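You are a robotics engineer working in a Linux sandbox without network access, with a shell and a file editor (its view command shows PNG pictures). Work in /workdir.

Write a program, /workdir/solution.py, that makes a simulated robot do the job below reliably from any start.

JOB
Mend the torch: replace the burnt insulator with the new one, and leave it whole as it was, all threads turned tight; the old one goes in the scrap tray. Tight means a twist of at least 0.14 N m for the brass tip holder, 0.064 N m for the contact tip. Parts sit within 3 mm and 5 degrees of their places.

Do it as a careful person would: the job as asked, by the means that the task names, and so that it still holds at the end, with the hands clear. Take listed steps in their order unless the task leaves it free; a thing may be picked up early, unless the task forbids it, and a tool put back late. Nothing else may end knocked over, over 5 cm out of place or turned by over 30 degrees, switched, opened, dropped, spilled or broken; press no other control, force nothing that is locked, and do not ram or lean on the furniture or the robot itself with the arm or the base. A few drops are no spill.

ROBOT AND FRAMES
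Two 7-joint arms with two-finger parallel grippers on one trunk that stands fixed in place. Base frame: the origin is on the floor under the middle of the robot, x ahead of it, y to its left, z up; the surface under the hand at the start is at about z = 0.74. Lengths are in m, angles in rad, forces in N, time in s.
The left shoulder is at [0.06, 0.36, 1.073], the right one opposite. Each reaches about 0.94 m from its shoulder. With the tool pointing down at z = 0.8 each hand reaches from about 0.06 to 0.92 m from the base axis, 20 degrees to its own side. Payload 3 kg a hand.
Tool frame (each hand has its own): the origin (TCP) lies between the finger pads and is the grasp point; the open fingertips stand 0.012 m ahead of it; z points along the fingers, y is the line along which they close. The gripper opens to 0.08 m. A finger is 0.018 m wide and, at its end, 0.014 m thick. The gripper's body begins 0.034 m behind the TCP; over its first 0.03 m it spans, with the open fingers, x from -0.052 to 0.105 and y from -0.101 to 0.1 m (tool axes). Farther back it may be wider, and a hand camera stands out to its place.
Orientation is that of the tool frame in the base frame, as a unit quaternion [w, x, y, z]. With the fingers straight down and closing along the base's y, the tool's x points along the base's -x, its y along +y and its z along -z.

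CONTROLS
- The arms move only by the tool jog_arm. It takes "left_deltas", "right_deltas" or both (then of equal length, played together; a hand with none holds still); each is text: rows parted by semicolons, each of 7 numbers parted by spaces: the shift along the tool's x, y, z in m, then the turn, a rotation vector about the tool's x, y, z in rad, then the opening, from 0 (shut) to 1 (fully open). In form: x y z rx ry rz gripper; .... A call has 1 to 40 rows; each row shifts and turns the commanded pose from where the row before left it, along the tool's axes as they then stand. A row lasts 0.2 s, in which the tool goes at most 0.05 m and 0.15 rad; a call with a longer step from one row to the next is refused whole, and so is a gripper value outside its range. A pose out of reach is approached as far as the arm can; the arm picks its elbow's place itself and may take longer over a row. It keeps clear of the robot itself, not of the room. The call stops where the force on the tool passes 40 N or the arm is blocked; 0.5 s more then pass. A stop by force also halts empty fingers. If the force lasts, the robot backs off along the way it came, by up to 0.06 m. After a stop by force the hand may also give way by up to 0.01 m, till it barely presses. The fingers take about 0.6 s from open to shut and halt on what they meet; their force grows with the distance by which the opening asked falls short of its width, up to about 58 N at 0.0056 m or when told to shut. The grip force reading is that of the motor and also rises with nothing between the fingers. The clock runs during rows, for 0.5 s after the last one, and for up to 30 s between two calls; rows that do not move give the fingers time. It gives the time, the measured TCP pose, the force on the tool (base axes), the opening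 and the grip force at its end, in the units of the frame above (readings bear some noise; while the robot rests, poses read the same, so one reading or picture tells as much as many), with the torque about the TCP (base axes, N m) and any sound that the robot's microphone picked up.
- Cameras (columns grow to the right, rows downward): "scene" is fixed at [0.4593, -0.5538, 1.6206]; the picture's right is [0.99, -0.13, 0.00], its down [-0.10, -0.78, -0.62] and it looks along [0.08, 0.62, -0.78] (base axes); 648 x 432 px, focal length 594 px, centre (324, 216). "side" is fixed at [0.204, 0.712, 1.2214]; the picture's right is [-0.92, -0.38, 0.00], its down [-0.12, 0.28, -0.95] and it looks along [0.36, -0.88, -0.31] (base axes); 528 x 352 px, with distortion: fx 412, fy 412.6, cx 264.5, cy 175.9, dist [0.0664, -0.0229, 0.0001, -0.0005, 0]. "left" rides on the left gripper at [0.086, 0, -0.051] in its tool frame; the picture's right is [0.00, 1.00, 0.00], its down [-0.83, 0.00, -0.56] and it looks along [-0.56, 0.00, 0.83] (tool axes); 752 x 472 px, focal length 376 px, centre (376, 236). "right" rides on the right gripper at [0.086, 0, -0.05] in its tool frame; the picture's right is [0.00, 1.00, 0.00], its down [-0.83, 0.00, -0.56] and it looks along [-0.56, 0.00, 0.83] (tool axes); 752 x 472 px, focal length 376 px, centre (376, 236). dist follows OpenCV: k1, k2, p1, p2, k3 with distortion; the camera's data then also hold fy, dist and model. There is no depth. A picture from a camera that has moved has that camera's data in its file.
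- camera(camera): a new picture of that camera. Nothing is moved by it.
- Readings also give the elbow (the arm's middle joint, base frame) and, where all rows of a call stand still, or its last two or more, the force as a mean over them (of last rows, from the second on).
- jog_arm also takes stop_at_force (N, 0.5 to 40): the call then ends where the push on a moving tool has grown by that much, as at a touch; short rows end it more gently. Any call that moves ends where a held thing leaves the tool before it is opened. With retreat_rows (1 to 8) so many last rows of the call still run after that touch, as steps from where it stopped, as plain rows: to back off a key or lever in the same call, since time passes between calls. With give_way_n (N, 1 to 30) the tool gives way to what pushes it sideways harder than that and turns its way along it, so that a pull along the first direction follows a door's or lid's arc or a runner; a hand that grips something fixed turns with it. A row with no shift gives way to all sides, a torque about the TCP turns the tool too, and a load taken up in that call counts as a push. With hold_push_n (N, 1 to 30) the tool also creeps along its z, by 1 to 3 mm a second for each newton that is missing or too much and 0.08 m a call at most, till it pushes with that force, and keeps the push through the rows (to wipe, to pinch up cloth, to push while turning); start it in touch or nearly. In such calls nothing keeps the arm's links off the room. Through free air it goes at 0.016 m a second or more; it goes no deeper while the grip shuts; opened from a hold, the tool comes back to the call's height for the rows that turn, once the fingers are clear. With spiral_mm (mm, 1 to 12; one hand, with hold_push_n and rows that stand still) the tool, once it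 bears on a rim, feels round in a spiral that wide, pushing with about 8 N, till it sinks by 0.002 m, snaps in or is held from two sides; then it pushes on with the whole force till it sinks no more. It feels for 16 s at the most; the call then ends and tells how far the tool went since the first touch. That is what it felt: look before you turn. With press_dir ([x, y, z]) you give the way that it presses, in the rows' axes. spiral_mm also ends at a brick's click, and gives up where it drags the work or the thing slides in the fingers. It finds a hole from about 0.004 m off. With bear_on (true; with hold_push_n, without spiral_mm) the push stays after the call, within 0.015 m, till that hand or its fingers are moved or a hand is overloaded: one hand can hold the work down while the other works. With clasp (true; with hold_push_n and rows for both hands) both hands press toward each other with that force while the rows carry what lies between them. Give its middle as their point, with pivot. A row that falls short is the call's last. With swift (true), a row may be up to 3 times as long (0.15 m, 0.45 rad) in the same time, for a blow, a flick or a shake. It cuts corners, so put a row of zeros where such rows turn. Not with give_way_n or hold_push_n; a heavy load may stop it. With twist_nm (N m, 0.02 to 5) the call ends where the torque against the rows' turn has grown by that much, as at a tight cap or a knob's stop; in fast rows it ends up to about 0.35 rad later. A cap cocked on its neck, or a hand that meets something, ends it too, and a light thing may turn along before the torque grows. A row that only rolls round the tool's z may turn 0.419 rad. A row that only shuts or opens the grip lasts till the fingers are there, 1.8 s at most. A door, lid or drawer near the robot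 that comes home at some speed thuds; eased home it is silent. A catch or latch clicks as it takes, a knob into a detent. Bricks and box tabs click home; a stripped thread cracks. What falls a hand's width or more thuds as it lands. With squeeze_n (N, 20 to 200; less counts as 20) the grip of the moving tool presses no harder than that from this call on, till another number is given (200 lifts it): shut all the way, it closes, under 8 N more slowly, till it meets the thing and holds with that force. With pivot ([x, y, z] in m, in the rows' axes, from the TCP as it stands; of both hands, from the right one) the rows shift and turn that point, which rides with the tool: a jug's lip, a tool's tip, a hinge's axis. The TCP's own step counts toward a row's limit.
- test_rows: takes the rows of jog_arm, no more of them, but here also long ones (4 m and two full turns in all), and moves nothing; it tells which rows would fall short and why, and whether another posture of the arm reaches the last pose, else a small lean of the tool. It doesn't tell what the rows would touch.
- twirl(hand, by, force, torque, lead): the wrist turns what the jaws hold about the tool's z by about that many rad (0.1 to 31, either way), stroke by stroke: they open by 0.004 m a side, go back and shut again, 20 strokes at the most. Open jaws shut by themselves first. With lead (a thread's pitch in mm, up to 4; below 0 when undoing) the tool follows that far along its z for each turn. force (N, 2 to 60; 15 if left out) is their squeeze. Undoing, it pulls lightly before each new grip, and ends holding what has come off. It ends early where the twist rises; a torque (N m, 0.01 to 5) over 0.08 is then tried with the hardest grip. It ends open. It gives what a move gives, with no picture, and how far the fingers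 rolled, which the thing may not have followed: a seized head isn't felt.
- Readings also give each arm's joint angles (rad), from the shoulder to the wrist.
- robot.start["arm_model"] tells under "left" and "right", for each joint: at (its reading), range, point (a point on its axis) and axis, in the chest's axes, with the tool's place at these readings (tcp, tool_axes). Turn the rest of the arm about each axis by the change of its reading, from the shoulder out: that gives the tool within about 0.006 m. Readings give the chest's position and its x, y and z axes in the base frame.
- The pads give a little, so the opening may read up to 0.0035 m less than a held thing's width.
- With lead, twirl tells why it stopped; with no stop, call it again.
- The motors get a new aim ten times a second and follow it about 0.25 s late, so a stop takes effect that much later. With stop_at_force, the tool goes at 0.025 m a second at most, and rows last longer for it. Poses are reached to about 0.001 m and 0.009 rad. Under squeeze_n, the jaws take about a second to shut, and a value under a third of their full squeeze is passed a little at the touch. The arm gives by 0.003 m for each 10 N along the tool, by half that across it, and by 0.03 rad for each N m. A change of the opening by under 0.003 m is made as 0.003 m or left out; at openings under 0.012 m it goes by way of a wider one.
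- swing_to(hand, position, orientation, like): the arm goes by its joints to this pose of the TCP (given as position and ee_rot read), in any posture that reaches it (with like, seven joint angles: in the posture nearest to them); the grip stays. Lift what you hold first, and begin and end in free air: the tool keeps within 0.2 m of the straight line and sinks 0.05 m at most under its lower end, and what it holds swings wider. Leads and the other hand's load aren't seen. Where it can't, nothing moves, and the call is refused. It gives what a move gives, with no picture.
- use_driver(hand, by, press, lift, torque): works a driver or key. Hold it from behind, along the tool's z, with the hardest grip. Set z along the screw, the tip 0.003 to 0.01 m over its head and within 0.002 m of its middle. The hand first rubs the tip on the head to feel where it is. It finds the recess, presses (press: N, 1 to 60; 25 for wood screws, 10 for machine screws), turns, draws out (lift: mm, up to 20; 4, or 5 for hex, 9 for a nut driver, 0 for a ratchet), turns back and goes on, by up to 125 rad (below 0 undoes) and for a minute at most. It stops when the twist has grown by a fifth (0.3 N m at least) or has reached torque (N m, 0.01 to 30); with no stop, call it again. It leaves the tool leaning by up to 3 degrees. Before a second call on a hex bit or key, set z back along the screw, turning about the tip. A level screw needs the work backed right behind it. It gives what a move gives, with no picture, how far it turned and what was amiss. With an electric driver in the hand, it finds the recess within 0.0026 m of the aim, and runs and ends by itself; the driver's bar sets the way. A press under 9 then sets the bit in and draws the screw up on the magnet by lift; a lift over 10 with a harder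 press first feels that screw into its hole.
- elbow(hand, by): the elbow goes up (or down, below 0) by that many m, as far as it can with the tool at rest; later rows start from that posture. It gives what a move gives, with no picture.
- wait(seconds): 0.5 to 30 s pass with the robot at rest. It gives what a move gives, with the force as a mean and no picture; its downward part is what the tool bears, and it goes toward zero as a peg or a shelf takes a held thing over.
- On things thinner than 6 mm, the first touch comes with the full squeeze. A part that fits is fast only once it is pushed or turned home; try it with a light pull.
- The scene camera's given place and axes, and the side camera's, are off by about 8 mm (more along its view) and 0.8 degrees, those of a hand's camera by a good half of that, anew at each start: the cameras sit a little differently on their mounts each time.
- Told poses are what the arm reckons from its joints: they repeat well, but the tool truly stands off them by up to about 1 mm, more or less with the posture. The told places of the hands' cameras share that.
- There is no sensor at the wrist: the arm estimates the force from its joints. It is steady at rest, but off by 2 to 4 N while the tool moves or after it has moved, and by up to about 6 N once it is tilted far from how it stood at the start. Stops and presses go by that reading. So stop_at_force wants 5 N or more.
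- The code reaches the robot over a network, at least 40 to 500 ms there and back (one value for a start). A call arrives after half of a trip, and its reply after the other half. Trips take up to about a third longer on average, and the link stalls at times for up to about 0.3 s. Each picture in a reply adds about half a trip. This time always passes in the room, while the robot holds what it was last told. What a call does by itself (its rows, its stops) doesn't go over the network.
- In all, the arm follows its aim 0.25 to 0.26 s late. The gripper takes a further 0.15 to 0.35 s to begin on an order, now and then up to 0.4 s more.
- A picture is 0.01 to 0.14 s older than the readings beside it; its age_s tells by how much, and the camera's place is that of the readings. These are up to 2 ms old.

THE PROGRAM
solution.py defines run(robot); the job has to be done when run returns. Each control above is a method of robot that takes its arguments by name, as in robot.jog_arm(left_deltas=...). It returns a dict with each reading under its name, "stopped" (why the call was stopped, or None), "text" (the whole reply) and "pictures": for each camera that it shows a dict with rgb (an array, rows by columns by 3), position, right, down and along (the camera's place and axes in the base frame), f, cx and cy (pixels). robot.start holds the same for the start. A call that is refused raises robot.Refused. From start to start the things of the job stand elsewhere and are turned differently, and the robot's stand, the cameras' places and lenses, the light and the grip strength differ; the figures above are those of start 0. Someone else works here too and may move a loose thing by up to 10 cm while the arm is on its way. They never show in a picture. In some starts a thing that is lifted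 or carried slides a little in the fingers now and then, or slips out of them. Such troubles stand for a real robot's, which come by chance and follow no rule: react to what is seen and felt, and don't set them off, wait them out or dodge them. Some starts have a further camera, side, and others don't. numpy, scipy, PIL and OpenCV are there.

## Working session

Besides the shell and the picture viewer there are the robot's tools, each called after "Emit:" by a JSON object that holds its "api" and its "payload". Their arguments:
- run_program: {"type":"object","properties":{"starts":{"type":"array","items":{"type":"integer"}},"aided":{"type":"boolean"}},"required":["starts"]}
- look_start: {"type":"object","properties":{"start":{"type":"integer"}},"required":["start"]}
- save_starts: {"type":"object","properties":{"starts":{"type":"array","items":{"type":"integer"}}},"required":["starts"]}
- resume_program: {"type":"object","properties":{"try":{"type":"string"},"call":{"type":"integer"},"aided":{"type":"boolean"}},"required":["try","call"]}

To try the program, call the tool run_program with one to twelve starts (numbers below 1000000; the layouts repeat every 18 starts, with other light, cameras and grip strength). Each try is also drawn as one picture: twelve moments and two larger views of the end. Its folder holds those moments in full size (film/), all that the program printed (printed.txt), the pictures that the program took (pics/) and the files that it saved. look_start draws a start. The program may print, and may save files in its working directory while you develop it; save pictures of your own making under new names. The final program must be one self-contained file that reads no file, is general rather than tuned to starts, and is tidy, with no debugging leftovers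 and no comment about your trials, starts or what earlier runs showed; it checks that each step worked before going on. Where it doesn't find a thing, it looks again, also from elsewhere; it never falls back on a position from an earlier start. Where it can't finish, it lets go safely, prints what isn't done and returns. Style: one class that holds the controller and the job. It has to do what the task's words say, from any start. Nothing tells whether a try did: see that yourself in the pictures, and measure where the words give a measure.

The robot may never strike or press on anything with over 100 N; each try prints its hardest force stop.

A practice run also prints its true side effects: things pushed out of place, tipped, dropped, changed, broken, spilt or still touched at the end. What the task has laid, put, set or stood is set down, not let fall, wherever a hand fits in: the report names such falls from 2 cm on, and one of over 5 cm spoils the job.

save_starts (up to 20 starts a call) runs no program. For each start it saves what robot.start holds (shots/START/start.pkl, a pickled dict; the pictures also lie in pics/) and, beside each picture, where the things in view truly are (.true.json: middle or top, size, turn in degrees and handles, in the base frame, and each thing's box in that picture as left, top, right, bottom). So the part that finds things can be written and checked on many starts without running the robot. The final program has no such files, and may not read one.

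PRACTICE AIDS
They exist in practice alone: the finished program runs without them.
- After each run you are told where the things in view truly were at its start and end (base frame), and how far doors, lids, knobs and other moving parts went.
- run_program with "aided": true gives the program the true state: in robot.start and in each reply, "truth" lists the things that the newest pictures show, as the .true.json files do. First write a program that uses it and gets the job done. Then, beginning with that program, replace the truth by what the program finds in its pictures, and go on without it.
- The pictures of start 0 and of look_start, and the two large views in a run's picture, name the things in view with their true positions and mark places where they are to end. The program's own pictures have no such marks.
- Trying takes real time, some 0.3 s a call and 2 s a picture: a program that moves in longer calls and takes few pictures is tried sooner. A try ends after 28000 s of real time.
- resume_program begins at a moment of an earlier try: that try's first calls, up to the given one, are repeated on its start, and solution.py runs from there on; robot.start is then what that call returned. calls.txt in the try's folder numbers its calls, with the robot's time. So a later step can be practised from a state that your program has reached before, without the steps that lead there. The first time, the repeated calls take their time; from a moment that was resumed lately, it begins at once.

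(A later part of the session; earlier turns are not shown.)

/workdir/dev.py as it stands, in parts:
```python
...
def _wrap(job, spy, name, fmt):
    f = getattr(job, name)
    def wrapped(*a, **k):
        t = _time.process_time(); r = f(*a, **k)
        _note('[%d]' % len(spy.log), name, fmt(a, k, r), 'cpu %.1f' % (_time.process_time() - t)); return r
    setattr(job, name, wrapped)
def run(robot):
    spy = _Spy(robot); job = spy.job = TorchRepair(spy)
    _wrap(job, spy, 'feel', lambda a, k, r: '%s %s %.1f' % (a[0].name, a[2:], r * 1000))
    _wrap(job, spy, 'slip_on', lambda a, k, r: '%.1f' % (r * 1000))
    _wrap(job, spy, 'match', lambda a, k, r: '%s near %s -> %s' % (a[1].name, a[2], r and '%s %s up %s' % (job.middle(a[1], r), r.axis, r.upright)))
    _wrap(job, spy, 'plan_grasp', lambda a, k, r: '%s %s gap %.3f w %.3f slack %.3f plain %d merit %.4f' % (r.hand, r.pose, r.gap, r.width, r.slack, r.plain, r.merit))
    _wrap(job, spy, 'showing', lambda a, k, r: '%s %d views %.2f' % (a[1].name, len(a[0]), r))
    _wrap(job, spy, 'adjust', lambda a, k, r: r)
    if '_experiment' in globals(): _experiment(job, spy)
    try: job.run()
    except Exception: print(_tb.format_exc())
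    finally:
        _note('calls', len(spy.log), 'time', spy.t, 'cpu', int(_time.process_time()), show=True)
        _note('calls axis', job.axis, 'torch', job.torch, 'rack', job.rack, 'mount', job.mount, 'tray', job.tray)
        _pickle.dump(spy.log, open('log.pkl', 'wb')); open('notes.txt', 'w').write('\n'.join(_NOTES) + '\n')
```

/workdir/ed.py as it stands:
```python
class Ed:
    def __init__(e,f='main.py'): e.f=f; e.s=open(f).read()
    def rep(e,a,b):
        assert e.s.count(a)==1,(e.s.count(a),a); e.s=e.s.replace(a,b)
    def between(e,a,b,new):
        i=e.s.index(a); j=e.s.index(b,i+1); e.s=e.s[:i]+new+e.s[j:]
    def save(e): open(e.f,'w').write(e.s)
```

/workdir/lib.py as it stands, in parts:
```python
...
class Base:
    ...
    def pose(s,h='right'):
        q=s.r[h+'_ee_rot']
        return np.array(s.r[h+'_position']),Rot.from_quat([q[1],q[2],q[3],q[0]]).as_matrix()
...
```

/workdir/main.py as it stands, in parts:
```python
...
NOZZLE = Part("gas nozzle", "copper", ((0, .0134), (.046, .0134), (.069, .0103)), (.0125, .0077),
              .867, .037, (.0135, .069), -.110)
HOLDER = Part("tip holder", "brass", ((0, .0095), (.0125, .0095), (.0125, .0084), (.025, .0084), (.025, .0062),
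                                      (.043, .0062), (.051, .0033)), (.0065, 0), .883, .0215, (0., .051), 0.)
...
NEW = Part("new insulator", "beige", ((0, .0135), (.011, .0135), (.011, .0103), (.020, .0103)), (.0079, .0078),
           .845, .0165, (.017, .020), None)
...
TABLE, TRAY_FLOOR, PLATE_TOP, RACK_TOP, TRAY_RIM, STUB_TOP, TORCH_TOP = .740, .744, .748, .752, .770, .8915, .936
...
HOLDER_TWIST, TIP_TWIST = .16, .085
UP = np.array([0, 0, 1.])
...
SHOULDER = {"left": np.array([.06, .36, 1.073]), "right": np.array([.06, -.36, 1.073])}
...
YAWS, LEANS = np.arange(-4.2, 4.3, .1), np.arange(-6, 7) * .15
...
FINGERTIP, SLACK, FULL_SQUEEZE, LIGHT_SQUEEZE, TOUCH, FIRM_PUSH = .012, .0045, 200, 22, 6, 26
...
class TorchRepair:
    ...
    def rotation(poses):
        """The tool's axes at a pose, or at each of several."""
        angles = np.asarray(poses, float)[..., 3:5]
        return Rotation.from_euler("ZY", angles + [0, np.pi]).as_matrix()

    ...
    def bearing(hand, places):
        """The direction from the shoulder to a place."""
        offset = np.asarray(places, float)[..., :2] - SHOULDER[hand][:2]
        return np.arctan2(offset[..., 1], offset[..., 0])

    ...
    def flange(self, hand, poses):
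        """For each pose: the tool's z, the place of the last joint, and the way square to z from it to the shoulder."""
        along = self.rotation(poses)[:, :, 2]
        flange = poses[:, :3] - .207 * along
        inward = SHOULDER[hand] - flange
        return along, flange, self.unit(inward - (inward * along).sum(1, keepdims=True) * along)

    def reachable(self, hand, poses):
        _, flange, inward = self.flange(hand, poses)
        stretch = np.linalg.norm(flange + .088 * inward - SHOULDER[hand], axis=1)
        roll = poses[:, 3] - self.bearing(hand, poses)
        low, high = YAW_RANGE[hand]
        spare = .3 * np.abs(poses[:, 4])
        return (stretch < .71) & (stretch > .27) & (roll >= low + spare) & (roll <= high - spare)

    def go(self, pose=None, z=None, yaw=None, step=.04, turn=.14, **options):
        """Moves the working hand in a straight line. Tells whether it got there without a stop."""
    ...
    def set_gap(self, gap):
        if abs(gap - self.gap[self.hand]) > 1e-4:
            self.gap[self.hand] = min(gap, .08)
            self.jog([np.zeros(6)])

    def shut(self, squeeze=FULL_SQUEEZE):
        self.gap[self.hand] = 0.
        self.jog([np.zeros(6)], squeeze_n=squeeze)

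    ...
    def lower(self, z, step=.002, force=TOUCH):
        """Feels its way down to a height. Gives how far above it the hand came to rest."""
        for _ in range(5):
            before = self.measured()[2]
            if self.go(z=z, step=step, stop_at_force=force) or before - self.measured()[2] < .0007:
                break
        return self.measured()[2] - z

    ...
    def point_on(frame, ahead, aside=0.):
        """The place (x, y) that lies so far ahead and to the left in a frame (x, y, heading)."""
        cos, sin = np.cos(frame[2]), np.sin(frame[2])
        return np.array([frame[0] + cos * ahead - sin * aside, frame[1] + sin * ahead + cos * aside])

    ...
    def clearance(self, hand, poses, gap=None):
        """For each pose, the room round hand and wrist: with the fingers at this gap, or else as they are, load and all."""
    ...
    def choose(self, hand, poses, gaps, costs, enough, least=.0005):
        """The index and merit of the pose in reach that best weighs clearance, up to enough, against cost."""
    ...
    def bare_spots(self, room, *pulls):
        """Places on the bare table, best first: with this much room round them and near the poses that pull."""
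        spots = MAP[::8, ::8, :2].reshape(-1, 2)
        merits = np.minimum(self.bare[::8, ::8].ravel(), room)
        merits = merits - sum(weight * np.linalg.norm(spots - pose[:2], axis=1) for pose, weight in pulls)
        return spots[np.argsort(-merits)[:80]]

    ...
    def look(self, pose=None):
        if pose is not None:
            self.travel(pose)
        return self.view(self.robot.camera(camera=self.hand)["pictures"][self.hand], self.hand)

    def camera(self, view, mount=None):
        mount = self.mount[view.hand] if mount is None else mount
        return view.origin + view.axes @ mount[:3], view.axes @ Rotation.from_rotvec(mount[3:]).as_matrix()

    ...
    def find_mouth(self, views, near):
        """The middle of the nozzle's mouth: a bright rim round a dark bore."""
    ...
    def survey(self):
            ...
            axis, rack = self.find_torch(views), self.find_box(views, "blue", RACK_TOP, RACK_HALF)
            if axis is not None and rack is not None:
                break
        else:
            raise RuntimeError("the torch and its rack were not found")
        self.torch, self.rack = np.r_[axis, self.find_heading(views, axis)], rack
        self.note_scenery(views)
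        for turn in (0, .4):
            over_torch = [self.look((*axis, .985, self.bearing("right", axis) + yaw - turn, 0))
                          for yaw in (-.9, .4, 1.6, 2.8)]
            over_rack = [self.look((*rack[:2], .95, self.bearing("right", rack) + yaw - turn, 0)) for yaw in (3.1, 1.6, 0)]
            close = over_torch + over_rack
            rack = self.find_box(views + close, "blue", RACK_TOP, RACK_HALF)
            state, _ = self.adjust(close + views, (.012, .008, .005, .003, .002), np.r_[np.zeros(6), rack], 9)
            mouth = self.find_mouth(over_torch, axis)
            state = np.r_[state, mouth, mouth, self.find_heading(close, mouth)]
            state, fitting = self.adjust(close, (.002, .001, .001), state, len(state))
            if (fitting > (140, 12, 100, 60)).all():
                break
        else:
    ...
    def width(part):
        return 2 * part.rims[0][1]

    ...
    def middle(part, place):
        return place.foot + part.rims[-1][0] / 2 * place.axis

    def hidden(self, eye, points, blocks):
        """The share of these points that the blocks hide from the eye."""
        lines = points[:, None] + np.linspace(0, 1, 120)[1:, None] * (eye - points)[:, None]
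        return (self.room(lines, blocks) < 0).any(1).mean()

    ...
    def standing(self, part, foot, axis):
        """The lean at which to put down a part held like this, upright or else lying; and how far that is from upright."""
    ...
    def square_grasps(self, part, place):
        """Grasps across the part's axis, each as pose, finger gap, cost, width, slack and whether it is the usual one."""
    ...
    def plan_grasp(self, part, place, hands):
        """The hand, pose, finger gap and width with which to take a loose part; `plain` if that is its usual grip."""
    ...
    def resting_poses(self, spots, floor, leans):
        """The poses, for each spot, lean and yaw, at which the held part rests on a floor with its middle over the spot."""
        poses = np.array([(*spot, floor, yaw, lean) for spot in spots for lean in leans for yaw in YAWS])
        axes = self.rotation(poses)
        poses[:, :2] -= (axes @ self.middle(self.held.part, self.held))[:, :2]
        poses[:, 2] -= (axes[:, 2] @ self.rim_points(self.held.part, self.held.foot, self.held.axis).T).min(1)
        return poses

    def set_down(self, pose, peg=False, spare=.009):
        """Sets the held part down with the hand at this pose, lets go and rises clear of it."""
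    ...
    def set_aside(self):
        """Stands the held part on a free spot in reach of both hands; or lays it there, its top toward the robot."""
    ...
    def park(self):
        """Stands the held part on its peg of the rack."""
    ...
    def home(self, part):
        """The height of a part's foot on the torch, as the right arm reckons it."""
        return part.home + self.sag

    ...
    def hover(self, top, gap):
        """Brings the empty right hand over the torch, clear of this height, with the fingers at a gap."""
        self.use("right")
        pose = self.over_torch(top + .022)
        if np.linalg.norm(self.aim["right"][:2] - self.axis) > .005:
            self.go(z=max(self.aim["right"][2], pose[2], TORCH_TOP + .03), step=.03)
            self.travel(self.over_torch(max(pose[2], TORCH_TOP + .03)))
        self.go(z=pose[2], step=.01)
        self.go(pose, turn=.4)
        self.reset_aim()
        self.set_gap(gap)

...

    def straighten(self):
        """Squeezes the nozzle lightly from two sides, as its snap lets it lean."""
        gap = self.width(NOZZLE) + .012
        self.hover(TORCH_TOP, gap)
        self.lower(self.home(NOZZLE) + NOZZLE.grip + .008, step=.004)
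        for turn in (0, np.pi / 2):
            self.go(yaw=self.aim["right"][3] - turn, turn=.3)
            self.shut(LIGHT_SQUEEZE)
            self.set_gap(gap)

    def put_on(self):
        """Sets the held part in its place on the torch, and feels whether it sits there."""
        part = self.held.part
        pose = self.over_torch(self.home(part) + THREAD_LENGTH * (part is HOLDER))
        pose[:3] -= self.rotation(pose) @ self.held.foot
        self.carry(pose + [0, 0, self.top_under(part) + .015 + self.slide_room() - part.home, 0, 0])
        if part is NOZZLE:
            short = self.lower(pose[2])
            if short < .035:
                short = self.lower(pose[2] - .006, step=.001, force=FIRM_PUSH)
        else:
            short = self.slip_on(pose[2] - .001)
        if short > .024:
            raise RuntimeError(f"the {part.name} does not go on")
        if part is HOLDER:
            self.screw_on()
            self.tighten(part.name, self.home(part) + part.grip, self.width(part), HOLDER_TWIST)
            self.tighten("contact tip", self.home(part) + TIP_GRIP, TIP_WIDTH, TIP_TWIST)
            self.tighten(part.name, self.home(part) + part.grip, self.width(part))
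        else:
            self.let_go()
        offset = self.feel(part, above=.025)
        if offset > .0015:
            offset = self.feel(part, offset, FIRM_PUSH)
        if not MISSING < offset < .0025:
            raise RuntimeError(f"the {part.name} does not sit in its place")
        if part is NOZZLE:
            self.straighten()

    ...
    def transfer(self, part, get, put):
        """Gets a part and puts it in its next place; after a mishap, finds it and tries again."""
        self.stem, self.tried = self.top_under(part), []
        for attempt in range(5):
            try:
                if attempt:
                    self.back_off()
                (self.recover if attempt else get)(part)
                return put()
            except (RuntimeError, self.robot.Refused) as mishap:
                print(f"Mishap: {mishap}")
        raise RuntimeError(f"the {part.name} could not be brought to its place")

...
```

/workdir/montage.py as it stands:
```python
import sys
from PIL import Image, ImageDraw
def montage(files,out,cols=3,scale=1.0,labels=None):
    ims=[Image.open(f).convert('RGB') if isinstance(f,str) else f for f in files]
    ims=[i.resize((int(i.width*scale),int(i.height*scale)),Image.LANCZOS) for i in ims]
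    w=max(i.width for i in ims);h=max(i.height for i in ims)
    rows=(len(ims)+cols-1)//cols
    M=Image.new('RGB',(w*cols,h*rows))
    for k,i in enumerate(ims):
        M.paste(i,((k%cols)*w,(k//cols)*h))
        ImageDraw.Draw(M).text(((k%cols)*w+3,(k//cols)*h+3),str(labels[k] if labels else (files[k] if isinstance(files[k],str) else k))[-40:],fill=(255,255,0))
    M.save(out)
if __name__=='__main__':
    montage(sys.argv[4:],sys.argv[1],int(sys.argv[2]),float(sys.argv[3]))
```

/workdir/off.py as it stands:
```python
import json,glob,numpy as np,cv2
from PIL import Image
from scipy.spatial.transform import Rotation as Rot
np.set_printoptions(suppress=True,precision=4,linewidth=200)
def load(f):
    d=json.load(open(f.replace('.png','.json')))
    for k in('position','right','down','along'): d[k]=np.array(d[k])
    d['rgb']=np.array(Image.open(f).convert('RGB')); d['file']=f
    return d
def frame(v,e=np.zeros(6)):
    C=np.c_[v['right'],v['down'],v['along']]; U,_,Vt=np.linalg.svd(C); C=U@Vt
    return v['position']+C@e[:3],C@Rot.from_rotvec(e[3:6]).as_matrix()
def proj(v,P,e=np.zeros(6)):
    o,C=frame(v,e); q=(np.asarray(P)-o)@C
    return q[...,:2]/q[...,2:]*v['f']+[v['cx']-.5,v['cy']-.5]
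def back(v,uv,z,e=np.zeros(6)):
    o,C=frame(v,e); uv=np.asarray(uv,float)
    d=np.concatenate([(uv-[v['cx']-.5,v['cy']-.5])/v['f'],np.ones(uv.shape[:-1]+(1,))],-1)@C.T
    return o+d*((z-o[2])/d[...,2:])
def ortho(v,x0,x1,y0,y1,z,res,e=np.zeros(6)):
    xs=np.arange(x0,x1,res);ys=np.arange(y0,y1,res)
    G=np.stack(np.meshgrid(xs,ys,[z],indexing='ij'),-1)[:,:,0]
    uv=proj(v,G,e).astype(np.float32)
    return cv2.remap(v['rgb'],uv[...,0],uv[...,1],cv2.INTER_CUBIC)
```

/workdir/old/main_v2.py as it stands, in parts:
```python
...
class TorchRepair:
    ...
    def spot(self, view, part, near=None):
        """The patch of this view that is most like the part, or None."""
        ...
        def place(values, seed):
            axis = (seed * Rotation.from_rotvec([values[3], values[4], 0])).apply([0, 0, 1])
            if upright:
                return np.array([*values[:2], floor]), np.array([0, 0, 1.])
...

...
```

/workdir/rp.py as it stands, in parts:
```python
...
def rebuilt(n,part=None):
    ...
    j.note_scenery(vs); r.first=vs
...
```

```bash
cd /workdir; python3 - <<'E'
from ed import Ed
e=Ed()
e.rep("        self.go(pose, turn=.4)\n","        self.go(pose, step=.001, turn=.4)\n")
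e.between("    def straighten(self","    def put_on(self",'''    def straighten(self):
        """Sees whether the nozzle leans, as its snap lets it; while it does, squeezes it lightly from two sides."""
        gap = self.width(NOZZLE) + .012
        for _ in range(4):
            if np.linalg.norm(self.find_mouth(self.look_round(self.axis), self.axis) - self.axis) < .0025:
                return
            self.hover(TORCH_TOP, gap)
            self.lower(self.home(NOZZLE) + NOZZLE.grip + .001, step=.004)
            for turn in (0, np.pi / 2):
                self.go(yaw=self.aim["right"][3] - turn, turn=.3)
                self.shut(LIGHT_SQUEEZE)
                self.set_gap(gap)
        raise RuntimeError("the gas nozzle does not stand straight")

''')
e.rep('''            over_torch = [self.look((*axis, .985, self.bearing("right", axis) + yaw - turn, 0))
                          for yaw in (-.9, .4, 1.6, 2.8)]
            over_rack = [self.look((*rack[:2], .95, self.bearing("right", rack) + yaw - turn, 0)) for yaw in (3.1, 1.6, 0)]
''','''            over_torch = self.look_round(axis, turn=turn)
            over_rack = self.look_round(rack, .95, (3.1, 1.6, 0), turn)
''')
e.rep('''    def camera(self, view, mount=None):''','''    def look_round(self, place, z=.985, yaws=(-.9, .4, 1.6, 2.8), turn=0.):
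        """Views of a place from all sides, with the hand right over it."""
        return [self.look((*place[:2], z, self.bearing(self.hand, place) + yaw - turn, 0)) for yaw in yaws]

    def camera(self, view, mount=None):''')
e.rep("for attempt in range(5):","for attempt in range(7):")
e.save()
e=Ed('dev.py')
e.rep("    _wrap(job, spy, 'adjust'","    _wrap(job, spy, 'find_mouth', lambda a, k, r: '%s off %s' % (r, (r - a[1]) * 1000))\n    _wrap(job, spy, 'adjust'")
e.save()
E
cat > t29.py <<'E'
from rp import *
from main import *
r,j=rebuilt('33.16'); j.stem=STUB_TOP
j.places={NOZZLE:SimpleNamespace(foot=np.r_[j.point_on(j.rack,NOZZLE.peg),RACK_TOP],axis=UP),NEW:SimpleNamespace(foot=np.array([.488,-.111,.74]),axis=UP)}
print(j.torch,j.rack)
axis=np.array([-0.9858,-0.1104,-0.1266]); mid=np.array([0.4404,-0.2256,0.7484])
pl=SimpleNamespace(foot=mid-.0255*axis,axis=axis,upright=False)
O=np.array(list(j.square_grasps(HOLDER,pl)))
O=O[np.argsort(O[:,6])]
for h in ('right','left'):
    R=j.reachable(h,O[:,:5]); print(h)
    for o,ok in list(zip(O,R))[:400]:
        if abs(o[3])<4 and o[6]<.0095: 
            _,fl,inw=j.flange(h,o[None,:5])
            print(o[:8],ok,'%.4f'%j.clearance(h,o[None,:5],o[5])[0],'stretch %.3f'%np.linalg.norm(fl+.088*inw-SHOULDER[h]), 'roll %.2f'%(o[3]-j.bearing(h,o)))
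E
python3 t29.py | head -50
```

```text
[ 0.5907 -0.1985  0.0014] [ 0.5906 -0.4187  1.573 ]
right
[ 0.4504 -0.2245  0.7554  0.1115 -0.75    0.031   0.006   0.019 ] True -0.1674 stretch 0.302 roll -0.22
[ 0.4179 -0.2281  0.7512  0.1115 -0.75    0.024   0.0061  0.0124] True -0.1924 stretch 0.281 roll -0.24
[ 0.4202 -0.2279  0.7509 -3.0301  0.9     0.024   0.0065  0.0124] False -0.0351 stretch 0.285 roll -3.38
[ 0.4202 -0.2279  0.7509  3.2531  0.9     0.024   0.0065  0.0124] True -0.0351 stretch 0.285 roll 2.90
[ 0.4202 -0.2279  0.7509  0.1115 -0.9     0.024   0.0065  0.0124] True -0.2954 stretch 0.285 roll -0.24
[ 0.4497 -0.2246  0.7547  0.1115 -0.9     0.031   0.0065  0.019 ] True -0.2726 stretch 0.306 roll -0.22
[ 0.4172 -0.2282  0.7505 -3.0301  0.9     0.024   0.0065  0.0124] False -0.0328 stretch 0.283 roll -3.38
[ 0.4172 -0.2282  0.7505  3.2531  0.9     0.024   0.0065  0.0124] True -0.0328 stretch 0.283 roll 2.90
[ 0.4172 -0.2282  0.7505  0.1115 -0.9     0.024   0.0065  0.0124] True -0.2977 stretch 0.283 roll -0.24
[ 0.4475 -0.2248  0.755   0.1115 -0.75    0.031   0.0068  0.019 ] True -0.1697 stretch 0.300 roll -0.22
[ 0.415  -0.2284  0.7509  0.1115 -0.75    0.024   0.0069  0.0124] True -0.1947 stretch 0.280 roll -0.24
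[ 0.4483 -0.2247  0.7557  0.1115 -0.6     0.031   0.007   0.019 ] True -0.0593 stretch 0.295 roll -0.22
[ 0.4217 -0.2277  0.7523  0.1115 -0.6     0.024   0.0071  0.0124] True -0.0798 stretch 0.278 roll -0.24
[ 0.4513 -0.2244  0.7561  0.1115 -0.6     0.031   0.0071  0.019 ] True -0.0570 stretch 0.297 roll -0.22
[ 0.4187 -0.228   0.7519  0.1115 -0.6     0.024   0.0071  0.0124] True -0.0821 stretch 0.276 roll -0.24
[ 0.4158 -0.2284  0.7515  0.1115 -0.6     0.024   0.0072  0.0124] True -0.0844 stretch 0.274 roll -0.24
[ 0.4327 -0.2265  0.7531  0.1115 -0.75    0.029   0.0074  0.0168] True -0.1811 stretch 0.291 roll -0.23
[ 0.4202 -0.2279  0.7486  0.1115 -0.75    0.024   0.0075  0.0124] True -0.2083 stretch 0.285 roll -0.24
[ 0.4172 -0.2282  0.7482  0.1115 -0.75    0.024   0.0075  0.0124] True -0.2106 stretch 0.283 roll -0.24
[ 0.4498 -0.2246  0.7524  0.1115 -0.75    0.031   0.0076  0.019 ] True -0.1856 stretch 0.303 roll -0.22
[ 0.4215 -0.2277  0.7547  0.1115 -0.75    0.024   0.0076  0.0124] True -0.1720 stretch 0.282 roll -0.24
[ 0.4179 -0.2281  0.7512  3.2531  0.75    0.024   0.0076  0.0124] True -0.0220 stretch 0.281 roll 2.90
[ 0.4179 -0.2281  0.7512 -3.0301  0.75    0.024   0.0076  0.0124] False -0.0220 stretch 0.281 roll -3.38
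[ 0.4468 -0.2249  0.7543  0.1115 -0.9     0.031   0.0076  0.019 ] True -0.2749 stretch 0.304 roll -0.22
[ 0.4335 -0.2264  0.7538  0.1115 -0.6     0.029   0.0076  0.0168] True -0.0707 stretch 0.285 roll -0.23
[ 0.4142 -0.2285  0.7501 -3.0301  0.9     0.024   0.0078  0.0124] False -0.0302 stretch 0.281 roll -3.39
[ 0.4142 -0.2285  0.7501  3.2531  0.9     0.024   0.0078  0.0124] True -0.0302 stretch 0.281 roll 2.90
[ 0.4142 -0.2285  0.7501  0.1115 -0.9     0.024   0.0078  0.0124] True -0.2999 stretch 0.281 roll -0.24
[ 0.4445 -0.2251  0.7547  0.1115 -0.75    0.031   0.0079  0.019 ] True -0.1719 stretch 0.298 roll -0.23
[ 0.42   -0.2279  0.7473 -3.0301  0.9     0.024   0.0079  0.0124] False -0.0502 stretch 0.287 roll -3.38
[ 0.42   -0.2279  0.7473  3.2531  0.9     0.024   0.0079  0.0124] True -0.0502 stretch 0.287 roll 2.90
[ 0.42   -0.2279  0.7473  0.1115 -0.9     0.024   0.0079  0.0124] True -0.3166 stretch 0.287 roll -0.24
[ 0.4171 -0.2282  0.7469  3.2531  0.9     0.024   0.008   0.0124] True -0.0475 stretch 0.285 roll 2.90
[ 0.4171 -0.2282  0.7469 -3.0301  0.9     0.024   0.008   0.0124] False -0.0475 stretch 0.285 roll -3.38
[ 0.4171 -0.2282  0.7469  0.1115 -0.9     0.024   0.008   0.0124] True -0.3189 stretch 0.285 roll -0.24
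[ 0.4233 -0.2275  0.7548  0.1115 -0.9     0.024   0.008   0.0124] True -0.2719 stretch 0.285 roll -0.24
[ 0.4203 -0.2279  0.7544 -3.0301  0.9     0.024   0.008   0.0124] False -0.0194 stretch 0.283 roll -3.38
[ 0.4203 -0.2279  0.7544  3.2531  0.9     0.024   0.008   0.0124] True -0.0194 stretch 0.283 roll 2.90
[ 0.4203 -0.2279  0.7544  0.1115 -0.9     0.024   0.008   0.0124] True -0.2742 stretch 0.283 roll -0.24
[ 0.4496 -0.2246  0.7511  0.1115 -0.9     0.031   0.008   0.019 ] True -0.2938 stretch 0.308 roll -0.22
[ 0.435  -0.2262  0.7505  0.1115 -0.75    0.029   0.0081  0.0168] True -0.1969 stretch 0.294 roll -0.23
[ 0.4453 -0.225   0.7553  0.1115 -0.6     0.031   0.0082  0.019 ] True -0.0616 stretch 0.293 roll -0.23
[ 0.412  -0.2288  0.7505  0.1115 -0.75    0.024   0.0082  0.0124] True -0.1970 stretch 0.278 roll -0.25
[ 0.432  -0.2265  0.7524  0.1115 -0.9     0.029   0.0082  0.0168] True -0.2863 stretch 0.294 roll -0.23
[ 0.4186 -0.228   0.7543  0.1115 -0.75    0.024   0.0084  0.0124] True -0.1743 stretch 0.280 roll -0.24
[ 0.415  -0.2284  0.7509  3.2531  0.75    0.024   0.0084  0.0124] True -0.0243 stretch 0.280 roll 2.90
[ 0.415  -0.2284  0.7509 -3.0301  0.75    0.024   0.0084  0.0124] False -0.0243 stretch 0.280 roll -3.38
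[ 0.4235 -0.2275  0.7502  0.1115 -0.6     0.024   0.0085  0.0124] True -0.0922 stretch 0.280 roll -0.24
```

```bash
cd /workdir; grep "match tip\|plan_grasp" runs/033_start15/notes.txt | tail -24 | cut -c1-150 | sed 's/cpu.*//'; python3 - <<'E'
from ed import Ed
e=Ed()
e.between("    def set_aside(self","    def park(self",'''    def set_aside(self):
        """Stands the held part on a free spot in reach of both hands, or else lays it there to be stood up next."""
        spots = self.bare_spots(.11, (self.aim[self.hand], .1), ((.45, -.05), .15))
        poses = np.column_stack([spots, np.tile([TABLE, 0, 0], (len(spots), 1))])
        spots = spots[self.reachable("left", poses) & self.reachable("right", poses)][::4]
        lean, tilt = self.standing(self.held.part, self.held.foot, self.held.axis)
        poses = self.resting_poses(spots, TABLE, [lean])
        costs = np.arange(len(poses)) // len(YAWS) * .0005
        if tilt >= LYING:
            costs += .006 * ~self.can_stand_up(spots.repeat(len(YAWS), 0), self.rotation(poses) @ self.held.axis)
        best, _ = self.choose(self.hand, poses, self.held.width + .012, costs, .01)
        if best is None:
            raise RuntimeError(f"there is no room to set the {self.held.part.name} down")
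        self.set_down(poses[best])

    def can_stand_up(self, spots, axes):
        """For parts that lie so, whether the right hand has ample room to take them slantwise from their tops."""
        bearings = self.bearing("right", spots)
        yaws = bearings + (np.arctan2(axes[:, 1], axes[:, 0]) - bearings + 2) % (2 * np.pi) - 2
        poses = np.column_stack([spots + .02 * axes[:, :2], np.full(len(spots), TABLE + .02), yaws, np.full(len(spots), .9)])
        able = self.reachable("right", poses + [0, 0, 0, .2, 0]) & self.reachable("right", poses - [0, 0, 0, .2, 0])
        able[able] = self.clearance("right", poses[able], .04) > .01 if able.any() else False
        return able

''')
e.rep("tilts[topples] = .8 + np.abs","tilts[topples] = LYING + np.abs")
e.rep("HOLDER_TWIST, TIP_TWIST = .16, .085\n","LYING = .8  # A part that is put down so far from upright does not stand.\nHOLDER_TWIST, TIP_TWIST = .16, .085\n")
e.save()
E
cat > t30.py <<'E'
from rp import *
from main import *
import time
for n in ('33.16','33.15','33.10','33.11','33.12','33.13','33.14','33.17','32.0','32.1','32.2','32.3','32.4','32.5','32.6','32.7','32.8','32.9'):
  r,j=rebuilt(n); j.stem=STUB_TOP
  for part in (HOLDER,NOZZLE):
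    j.places={NOZZLE:SimpleNamespace(foot=np.r_[j.point_on(j.rack,NOZZLE.peg),RACK_TOP],axis=UP)} if part is HOLDER else {}
    j.held=SimpleNamespace(part=part,width=j.width(part),foot=np.array([-.02,0,.003]),axis=np.array([1.,0,0])); j.aim['right']=np.array([.6,-.45,.8,0,0]); j.hand='right'
    got=[]; j.set_down=lambda p:got.append(p); t=time.time(); j.set_aside(); p=got[0]; A=j.rotation(p); t=time.time()-t
    pl=SimpleNamespace(foot=p[:3]+A@j.held.foot,axis=A@j.held.axis,upright=False); j.held=None
    plan=j.plan_grasp(part,pl,('right','left'))
    print(n,part.name,j.middle(part,pl)[:2],pl.axis[:2],'->',plan.hand,plan.pose[3:],'%.4f'%plan.merit,'%.1fs'%t)
E
python3 t30.py
```

```text
[460] plan_grasp right [ 0.5339 -0.0425  0.7565  1.2     0.    ] gap 0.039 w 0.027 slack 0.004 plain 1 merit 0.0068 
[550] plan_grasp right [ 0.5045 -0.2065  0.756   1.1     0.    ] gap 0.033 w 0.021 slack 0.004 plain 1 merit 0.0067 
[614] match tip holder near [ 0.798  -0.274   0.7648] -> [ 0.7852 -0.2724  0.7488] [-0.9883  0.1422 -0.0545] up False 
[614] plan_grasp right [ 0.7604 -0.2689  0.7544 -0.1429 -0.15  ] gap 0.024 w 0.012 slack 0.004 plain 0 merit -0.0081 
[632] match tip holder near [ 0.456  -0.048   0.7488] -> [ 0.4558 -0.0486  0.7483] [-0.9927 -0.0824 -0.0879] up False 
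[632] plan_grasp right [ 0.4558 -0.0486  0.7553  0.0829  0.    ] gap 0.029 w 0.017 slack 0.004 plain 0 merit -0.0051 
[650] match tip holder near [ 0.456  -0.048   0.7511] -> [ 0.4545 -0.0474  0.7484] [-0.9919 -0.0984 -0.0801] up False 
[650] plan_grasp right [ 0.4545 -0.0474  0.7554  0.0989  0.    ] gap 0.029 w 0.017 slack 0.004 plain 0 merit -0.0051 
[668] match tip holder near [ 0.456  -0.048   0.7513] -> [ 0.4554 -0.0474  0.7484] [-0.99   -0.1152 -0.0819] up False 
[668] plan_grasp right [ 0.4554 -0.0474  0.7554  0.1158  0.    ] gap 0.029 w 0.017 slack 0.004 plain 0 merit -0.0051 
[686] match tip holder near [ 0.456  -0.048   0.7512] -> [ 0.454  -0.0425  0.7483] [-0.9922 -0.0864 -0.09  ] up False 
[686] plan_grasp right [ 0.454  -0.0425  0.7553  0.0869  0.    ] gap 0.029 w 0.017 slack 0.004 plain 0 merit -0.0051 
[704] match tip holder near [ 0.456 -0.048  0.751] -> [ 0.4551 -0.0509  0.7483] [-0.9934 -0.0738 -0.0877] up False 
[704] plan_grasp right [ 0.4551 -0.0509  0.7553  0.0741  0.    ] gap 0.029 w 0.017 slack 0.004 plain 0 merit -0.0051 
[723] match tip holder near [ 0.456  -0.048   0.7511] -> [ 0.4547 -0.0479  0.7484] [-0.9919 -0.0978 -0.0807] up False 
[723] plan_grasp right [ 0.4547 -0.0479  0.7554  0.0983  0.    ] gap 0.029 w 0.017 slack 0.004 plain 0 merit -0.0051 
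[743] match tip holder near [ 0.456  -0.048   0.7512] -> [ 0.4545 -0.0499  0.7484] [-0.9935 -0.08   -0.0807] up False 
[743] plan_grasp right [ 0.4545 -0.0499  0.7554  0.0804  0.    ] gap 0.029 w 0.017 slack 0.004 plain 0 merit -0.0051 
[761] match tip holder near [ 0.456  -0.048   0.7512] -> [ 0.4545 -0.0489  0.7484] [-0.9924 -0.0916 -0.0818] up False 
[761] plan_grasp right [ 0.4545 -0.0489  0.7554  0.0921  0.    ] gap 0.029 w 0.017 slack 0.004 plain 0 merit -0.0051 
[779] match tip holder near [ 0.456  -0.0481  0.7512] -> [ 0.4545 -0.0485  0.7485] [-0.9922 -0.0985 -0.0766] up False 
[779] plan_grasp right [ 0.4356 -0.0504  0.7556  3.2406  0.75  ] gap 0.024 w 0.012 slack 0.004 plain 0 merit -0.0047 
[799] match tip holder near [ 0.44   -0.048   0.7666] -> [ 0.4418 -0.0511  0.7655] [0. 0. 1.] up True 
[799] plan_grasp right [ 0.4418 -0.0511  0.7615  1.5     0.    ] gap 0.031 w 0.019 slack 0.004 plain 1 merit 0.0072 
33.16 tip holder [ 0.44 -0.24] [ 0.5819 -0.7994] -> right [ 2.2  -0.45] 0.0011 2.5s
33.16 gas nozzle [ 0.44 -0.24] [ 0.5885 -0.8085] -> right [-0.9416  0.75  ] -0.0000 2.6s
33.15 tip holder [ 0.456 -0.064] [-0.9446  0.2922] -> right [-0.3  -0.45] 0.0013 3.2s
33.15 gas nozzle [ 0.456 -0.064] [-0.9553  0.2955] -> right [2.8416 0.75  ] 0.0001 2.9s
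33.10 tip holder [ 0.472 -0.112] [ 0.7291 -0.6679] -> right [ 2.4  -0.45] 0.0010 3.4s
33.10 gas nozzle [ 0.472 -0.112] [ 0.7374 -0.6755] -> right [ 2.4  -0.45] 0.0000 3.1s
33.11 tip holder [ 0.488 -0.08 ] [ 0.7921 -0.5918] -> right [ 2.5  -0.45] 0.0015 3.1s
33.11 gas nozzle [ 0.488 -0.08 ] [ 0.8011 -0.5985] -> right [ 2.5  -0.45] -0.0000 2.7s
33.12 tip holder [ 0.456 -0.064] [ 0.7921 -0.5918] -> right [ 2.5  -0.45] 0.0015 2.8s
33.12 gas nozzle [ 0.456 -0.064] [ 0.8011 -0.5985] -> right [ 2.5  -0.45] 0.0000 2.8s
33.13 tip holder [ 0.456 -0.064] [ 0.7921 -0.5918] -> right [ 2.5  -0.45] 0.0013 2.8s
33.13 gas nozzle [ 0.456 -0.064] [ 0.8011 -0.5985] -> right [ 2.5  -0.45] 0.0000 2.7s
33.14 tip holder [ 0.456 -0.08 ] [-0.9446  0.2922] -> right [-0.3  -0.45] 0.0013 3.6s
33.14 gas nozzle [ 0.456 -0.08 ] [-0.9553  0.2955] -> right [2.8416 0.75  ] 0.0001 3.2s
33.17 tip holder [ 0.456 -0.064] [ 0.7921 -0.5918] -> right [ 2.5  -0.45] 0.0015 3.2s
33.17 gas nozzle [ 0.456 -0.064] [ 0.8011 -0.5985] -> right [ 2.5  -0.45] 0.0000 2.5s
32.0 tip holder [ 0.424 -0.128] [ 0.7291 -0.6679] -> right [ 2.4  -0.45] 0.0008 2.9s
32.0 gas nozzle [ 0.424 -0.128] [ 0.7374 -0.6755] -> right [ 2.4  -0.45] -0.0001 2.9s
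32.1 tip holder [ 0.44  -0.112] [-0.9691  0.1964] -> right [-0.2  -0.45] 0.0014 3.1s
32.1 gas nozzle [ 0.44  -0.112] [-0.9801  0.1987] -> right [2.9416 0.75  ] 0.0001 2.7s
32.2 tip holder [ 0.488 -0.08 ] [ 0.7921 -0.5918] -> right [ 2.5  -0.45] 0.0015 3.4s
32.2 gas nozzle [ 0.488 -0.08 ] [ 0.8011 -0.5985] -> right [ 2.5  -0.45] -0.0000 3.1s
32.3 tip holder [ 0.456 -0.064] [ 0.9879 -0.0411] -> right [ 3.1  -0.45] 0.0010 3.3s
32.3 gas nozzle [ 0.456 -0.064] [ 0.9991 -0.0416] -> right [-0.0416  0.75  ] -0.0001 3.0s
32.4 tip holder [ 0.456 -0.08 ] [-0.9446  0.2922] -> right [-0.3  -0.45] 0.0013 3.4s
32.4 gas nozzle [ 0.456 -0.08 ] [-0.9553  0.2955] -> right [2.8416 0.75  ] 0.0001 3.2s
32.5 tip holder [ 0.456 -0.016] [ 0.8473 -0.5097] -> right [ 2.6  -0.45] 0.0011 2.7s
32.5 gas nozzle [ 0.456 -0.016] [ 0.8569 -0.5155] -> right [ 2.6  -0.45] 0.0000 2.5s
32.6 tip holder [ 0.456 -0.064] [ 0.9601 -0.2366] -> right [ 2.9  -0.45] 0.0014 3.3s
32.6 gas nozzle [ 0.456 -0.064] [ 0.971  -0.2392] -> right [-0.2416  0.75  ] 0.0001 3.0s
32.7 tip holder [ 0.456 -0.208] [ 0.5819 -0.7994] -> right [ 2.2  -0.45] 0.0008 2.7s
32.7 gas nozzle [ 0.456 -0.208] [ 0.5885 -0.8085] -> right [-0.9416  0.75  ] -0.0000 2.4s
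32.8 tip holder [ 0.504 -0.224] [ 0.5819 -0.7994] -> right [ 2.2  -0.45] 0.0008 2.8s
32.8 gas nozzle [ 0.504 -0.224] [ 0.5885 -0.8085] -> right [-0.9416  0.75  ] -0.0000 2.5s
32.9 tip holder [ 0.456 -0.064] [-0.9446  0.2922] -> right [-0.3  -0.45] 0.0013 3.4s
32.9 gas nozzle [ 0.456 -0.064] [-0.9553  0.2955] -> right [2.8416 0.75  ] 0.0001 2.9s
```

```bash
cd /workdir; awk 'length>120{print FNR": "$0}' main.py
```

```text
51:              ((.55, -.25, 1.15, -1.2, .1), (.3, -.2, 1.15, 0, .2), (.55, .05, 1.15, 1.2, .1), (.65, -.55, 1.1, 1.2, .1)))
206:         for end in (np.r_[start[:2], max(height, start[2]), start[3:]], np.r_[pose[:2], max(height, pose[2]), pose[3:]], pose):
348:         """For each pose, the room round hand and wrist: with the fingers at this gap, or else as they are, load and all."""
469:         """The frame (x, y, heading of its length) of the patch most like a rectangle of this colour and size, or None."""
567:         The state is the camera's mount (6), the rack (3) and, if given, the nozzle's mouth (2) and the torch's plate (3).
655:             centre, size, angle = cv2.minAreaRect(sorted(labels, key=lambda patch: patch.area)[len(labels) // 2].outline)
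876:                 costs = np.array([4 * self.hidden(eye, rim, tall) for eye in eyes]) + 4 * distances + .3 * np.abs(poses[:, 4])
908:                 yield foot, 2 * radius, .0004 * max(0, 9 - contact) + .3 * abs(aside) + .02 * abs(height - heights.mean())
911:         """The lean at which to put down a part held like this, upright or else lying; and how far that is from upright."""
921:         """Grasps across the part's axis, each as pose, finger gap, cost, width, slack and whether it is the usual one."""
945:             cost = .011 + .003 * abs(lean) + .1 * part.rims[-1][0] * np.sin(2 * np.arccos(min(abs(place.axis @ axes[:, 1]), 1)))
1013:         """The poses, for each spot, lean and yaw, at which the held part rests on a floor with its middle over the spot."""
1051:         poses = np.column_stack([spots + .02 * axes[:, :2], np.full(len(spots), TABLE + .02), yaws, np.full(len(spots), .9)])
1152:         """One turn of the wrist on the tip holder: back with open fingers, grip, and round; each to a height and yaw."""
```

```bash
cd /workdir; python3 - <<'E'
from ed import Ed
e=Ed()
e.between("OVERVIEWS = (","FINGERTIP, SLACK",'''OVERVIEWS = (((.45, 0, 1.15, 0, 0), (.68, .04, 1.1, -.6, .3), (.7, -.25, 1.1, 1.6, .2), (.62, -.2, 1.1, 2.6, 0),
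              (.5, -.4, 1.15, 0, 0)),
             ((.55, -.25, 1.15, -1.2, .1), (.3, -.2, 1.15, 0, .2), (.55, .05, 1.15, 1.2, .1),
              (.65, -.55, 1.1, 1.2, .1)))
''')
e.rep("        for end in (np.r_[start[:2], max(height, start[2]), start[3:]], np.r_[pose[:2], max(height, pose[2]), pose[3:]], pose):\n",
"        for end in (*(np.r_[each[:2], max(height, each[2]), each[3:]] for each in (start, pose)), pose):\n")
e.rep("For each pose, the room round hand and wrist: with the fingers at this gap, or else as they are, load and all.","For each pose, the room round hand and wrist: with the fingers at this gap, or as they are, load and all.")
e.rep("The frame (x, y, heading of its length) of the patch most like a rectangle of this colour and size, or None.","The frame (x, y, heading) of the patch most like a rectangle of this colour and size, or None.")
e.rep("The state is the camera's mount (6), the rack (3) and, if given, the nozzle's mouth (2) and the torch's plate (3).","The state is the camera's mount (6), the rack (3) and, if given, the nozzle's mouth (2) and the plate (3).")
e.rep("            centre, size, angle = cv2.minAreaRect(sorted(labels, key=lambda patch: patch.area)[len(labels) // 2].outline)\n",
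"            labels.sort(key=lambda patch: patch.area)\n            centre, size, angle = cv2.minAreaRect(labels[len(labels) // 2].outline)\n")
e.rep("                costs = np.array([4 * self.hidden(eye, rim, tall) for eye in eyes]) + 4 * distances + .3 * np.abs(poses[:, 4])\n",
"                costs = 4 * distances + .3 * np.abs(poses[:, 4]) + [4 * self.hidden(eye, rim, tall) for eye in eyes]\n")
e.rep("                yield foot, 2 * radius, .0004 * max(0, 9 - contact) + .3 * abs(aside) + .02 * abs(height - heights.mean())\n",
"                cost = .0004 * max(0, 9 - contact) + .3 * abs(aside) + .02 * abs(height - heights.mean())\n                yield foot, 2 * radius, cost\n")
e.rep("The lean at which to put down a part held like this, upright or else lying; and how far that is from upright.","The lean at which to put down a part held like this, upright or else lying; and its tilt then.")
e.rep("Grasps across the part's axis, each as pose, finger gap, cost, width, slack and whether it is the usual one.","Grasps across the part's axis: pose, finger gap, cost, width, slack and whether it is the usual one.")
e.rep("            cost = .011 + .003 * abs(lean) + .1 * part.rims[-1][0] * np.sin(2 * np.arccos(min(abs(place.axis @ axes[:, 1]), 1)))\n",
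"            skew = np.sin(2 * np.arccos(min(abs(place.axis @ axes[:, 1]), 1)))\n            cost = .011 + .003 * abs(lean) + .1 * part.rims[-1][0] * skew\n")
e.rep("The poses, for each spot, lean and yaw, at which the held part rests on a floor with its middle over the spot.","For each spot, lean and yaw, the pose that rests the held part on a floor, its middle over the spot.")
e.rep("One turn of the wrist on the tip holder: back with open fingers, grip, and round; each to a height and yaw.","A turn of the wrist on the tip holder: back with open fingers, grip, and round; each to (height, yaw).")
e.between("        poses = np.column_stack([spots + .02 * axes","    def park(self",'''        poses = np.insert(np.c_[spots + .02 * axes[:, :2], yaws], [2, 3], [TABLE + .02, .9], axis=1)
        able = self.clearance("right", poses, .04) > .01
        return able & self.reachable("right", poses + [0, 0, 0, .2, 0]) & self.reachable("right", poses)

''')
e.save()
E
awk 'length>120{print FNR": "$0}' main.py; python3 t30.py | head -6
cat > exp_slip2.py <<'E'
_CHANCE = .0
_exp0 = _experiment
def _experiment(job, spy):
    global _CHANCE
    _exp0(job, spy); t = job.transfer
    def wrapped(part, *a):
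        global _CHANCE
        _CHANCE = .9 if part in (HOLDER, NOZZLE) else 0
        return t(part, *a)
    job.transfer = wrapped
E
cat main.py dev.py exp_slip.py exp_slip2.py > solution.py; python3 -c "import solution"
```

```text
33.16 tip holder [ 0.44 -0.24] [ 0.4115 -0.8991] -> right [ 2.   -0.45] 0.0014 4.6s
33.16 gas nozzle [ 0.44 -0.24] [ 0.4161 -0.9093] -> right [ 2.   -0.45] 0.0001 4.1s
33.15 tip holder [ 0.456 -0.064] [-0.9446  0.2922] -> right [-0.3  -0.45] 0.0013 4.8s
33.15 gas nozzle [ 0.456 -0.064] [-0.9553  0.2955] -> right [2.8416 0.75  ] 0.0001 4.1s
33.10 tip holder [ 0.472 -0.112] [ 0.7291 -0.6679] -> right [ 2.4  -0.45] 0.0010 4.8s
33.10 gas nozzle [ 0.472 -0.112] [ 0.7374 -0.6755] -> right [ 2.4  -0.45] 0.0000 4.2s
```

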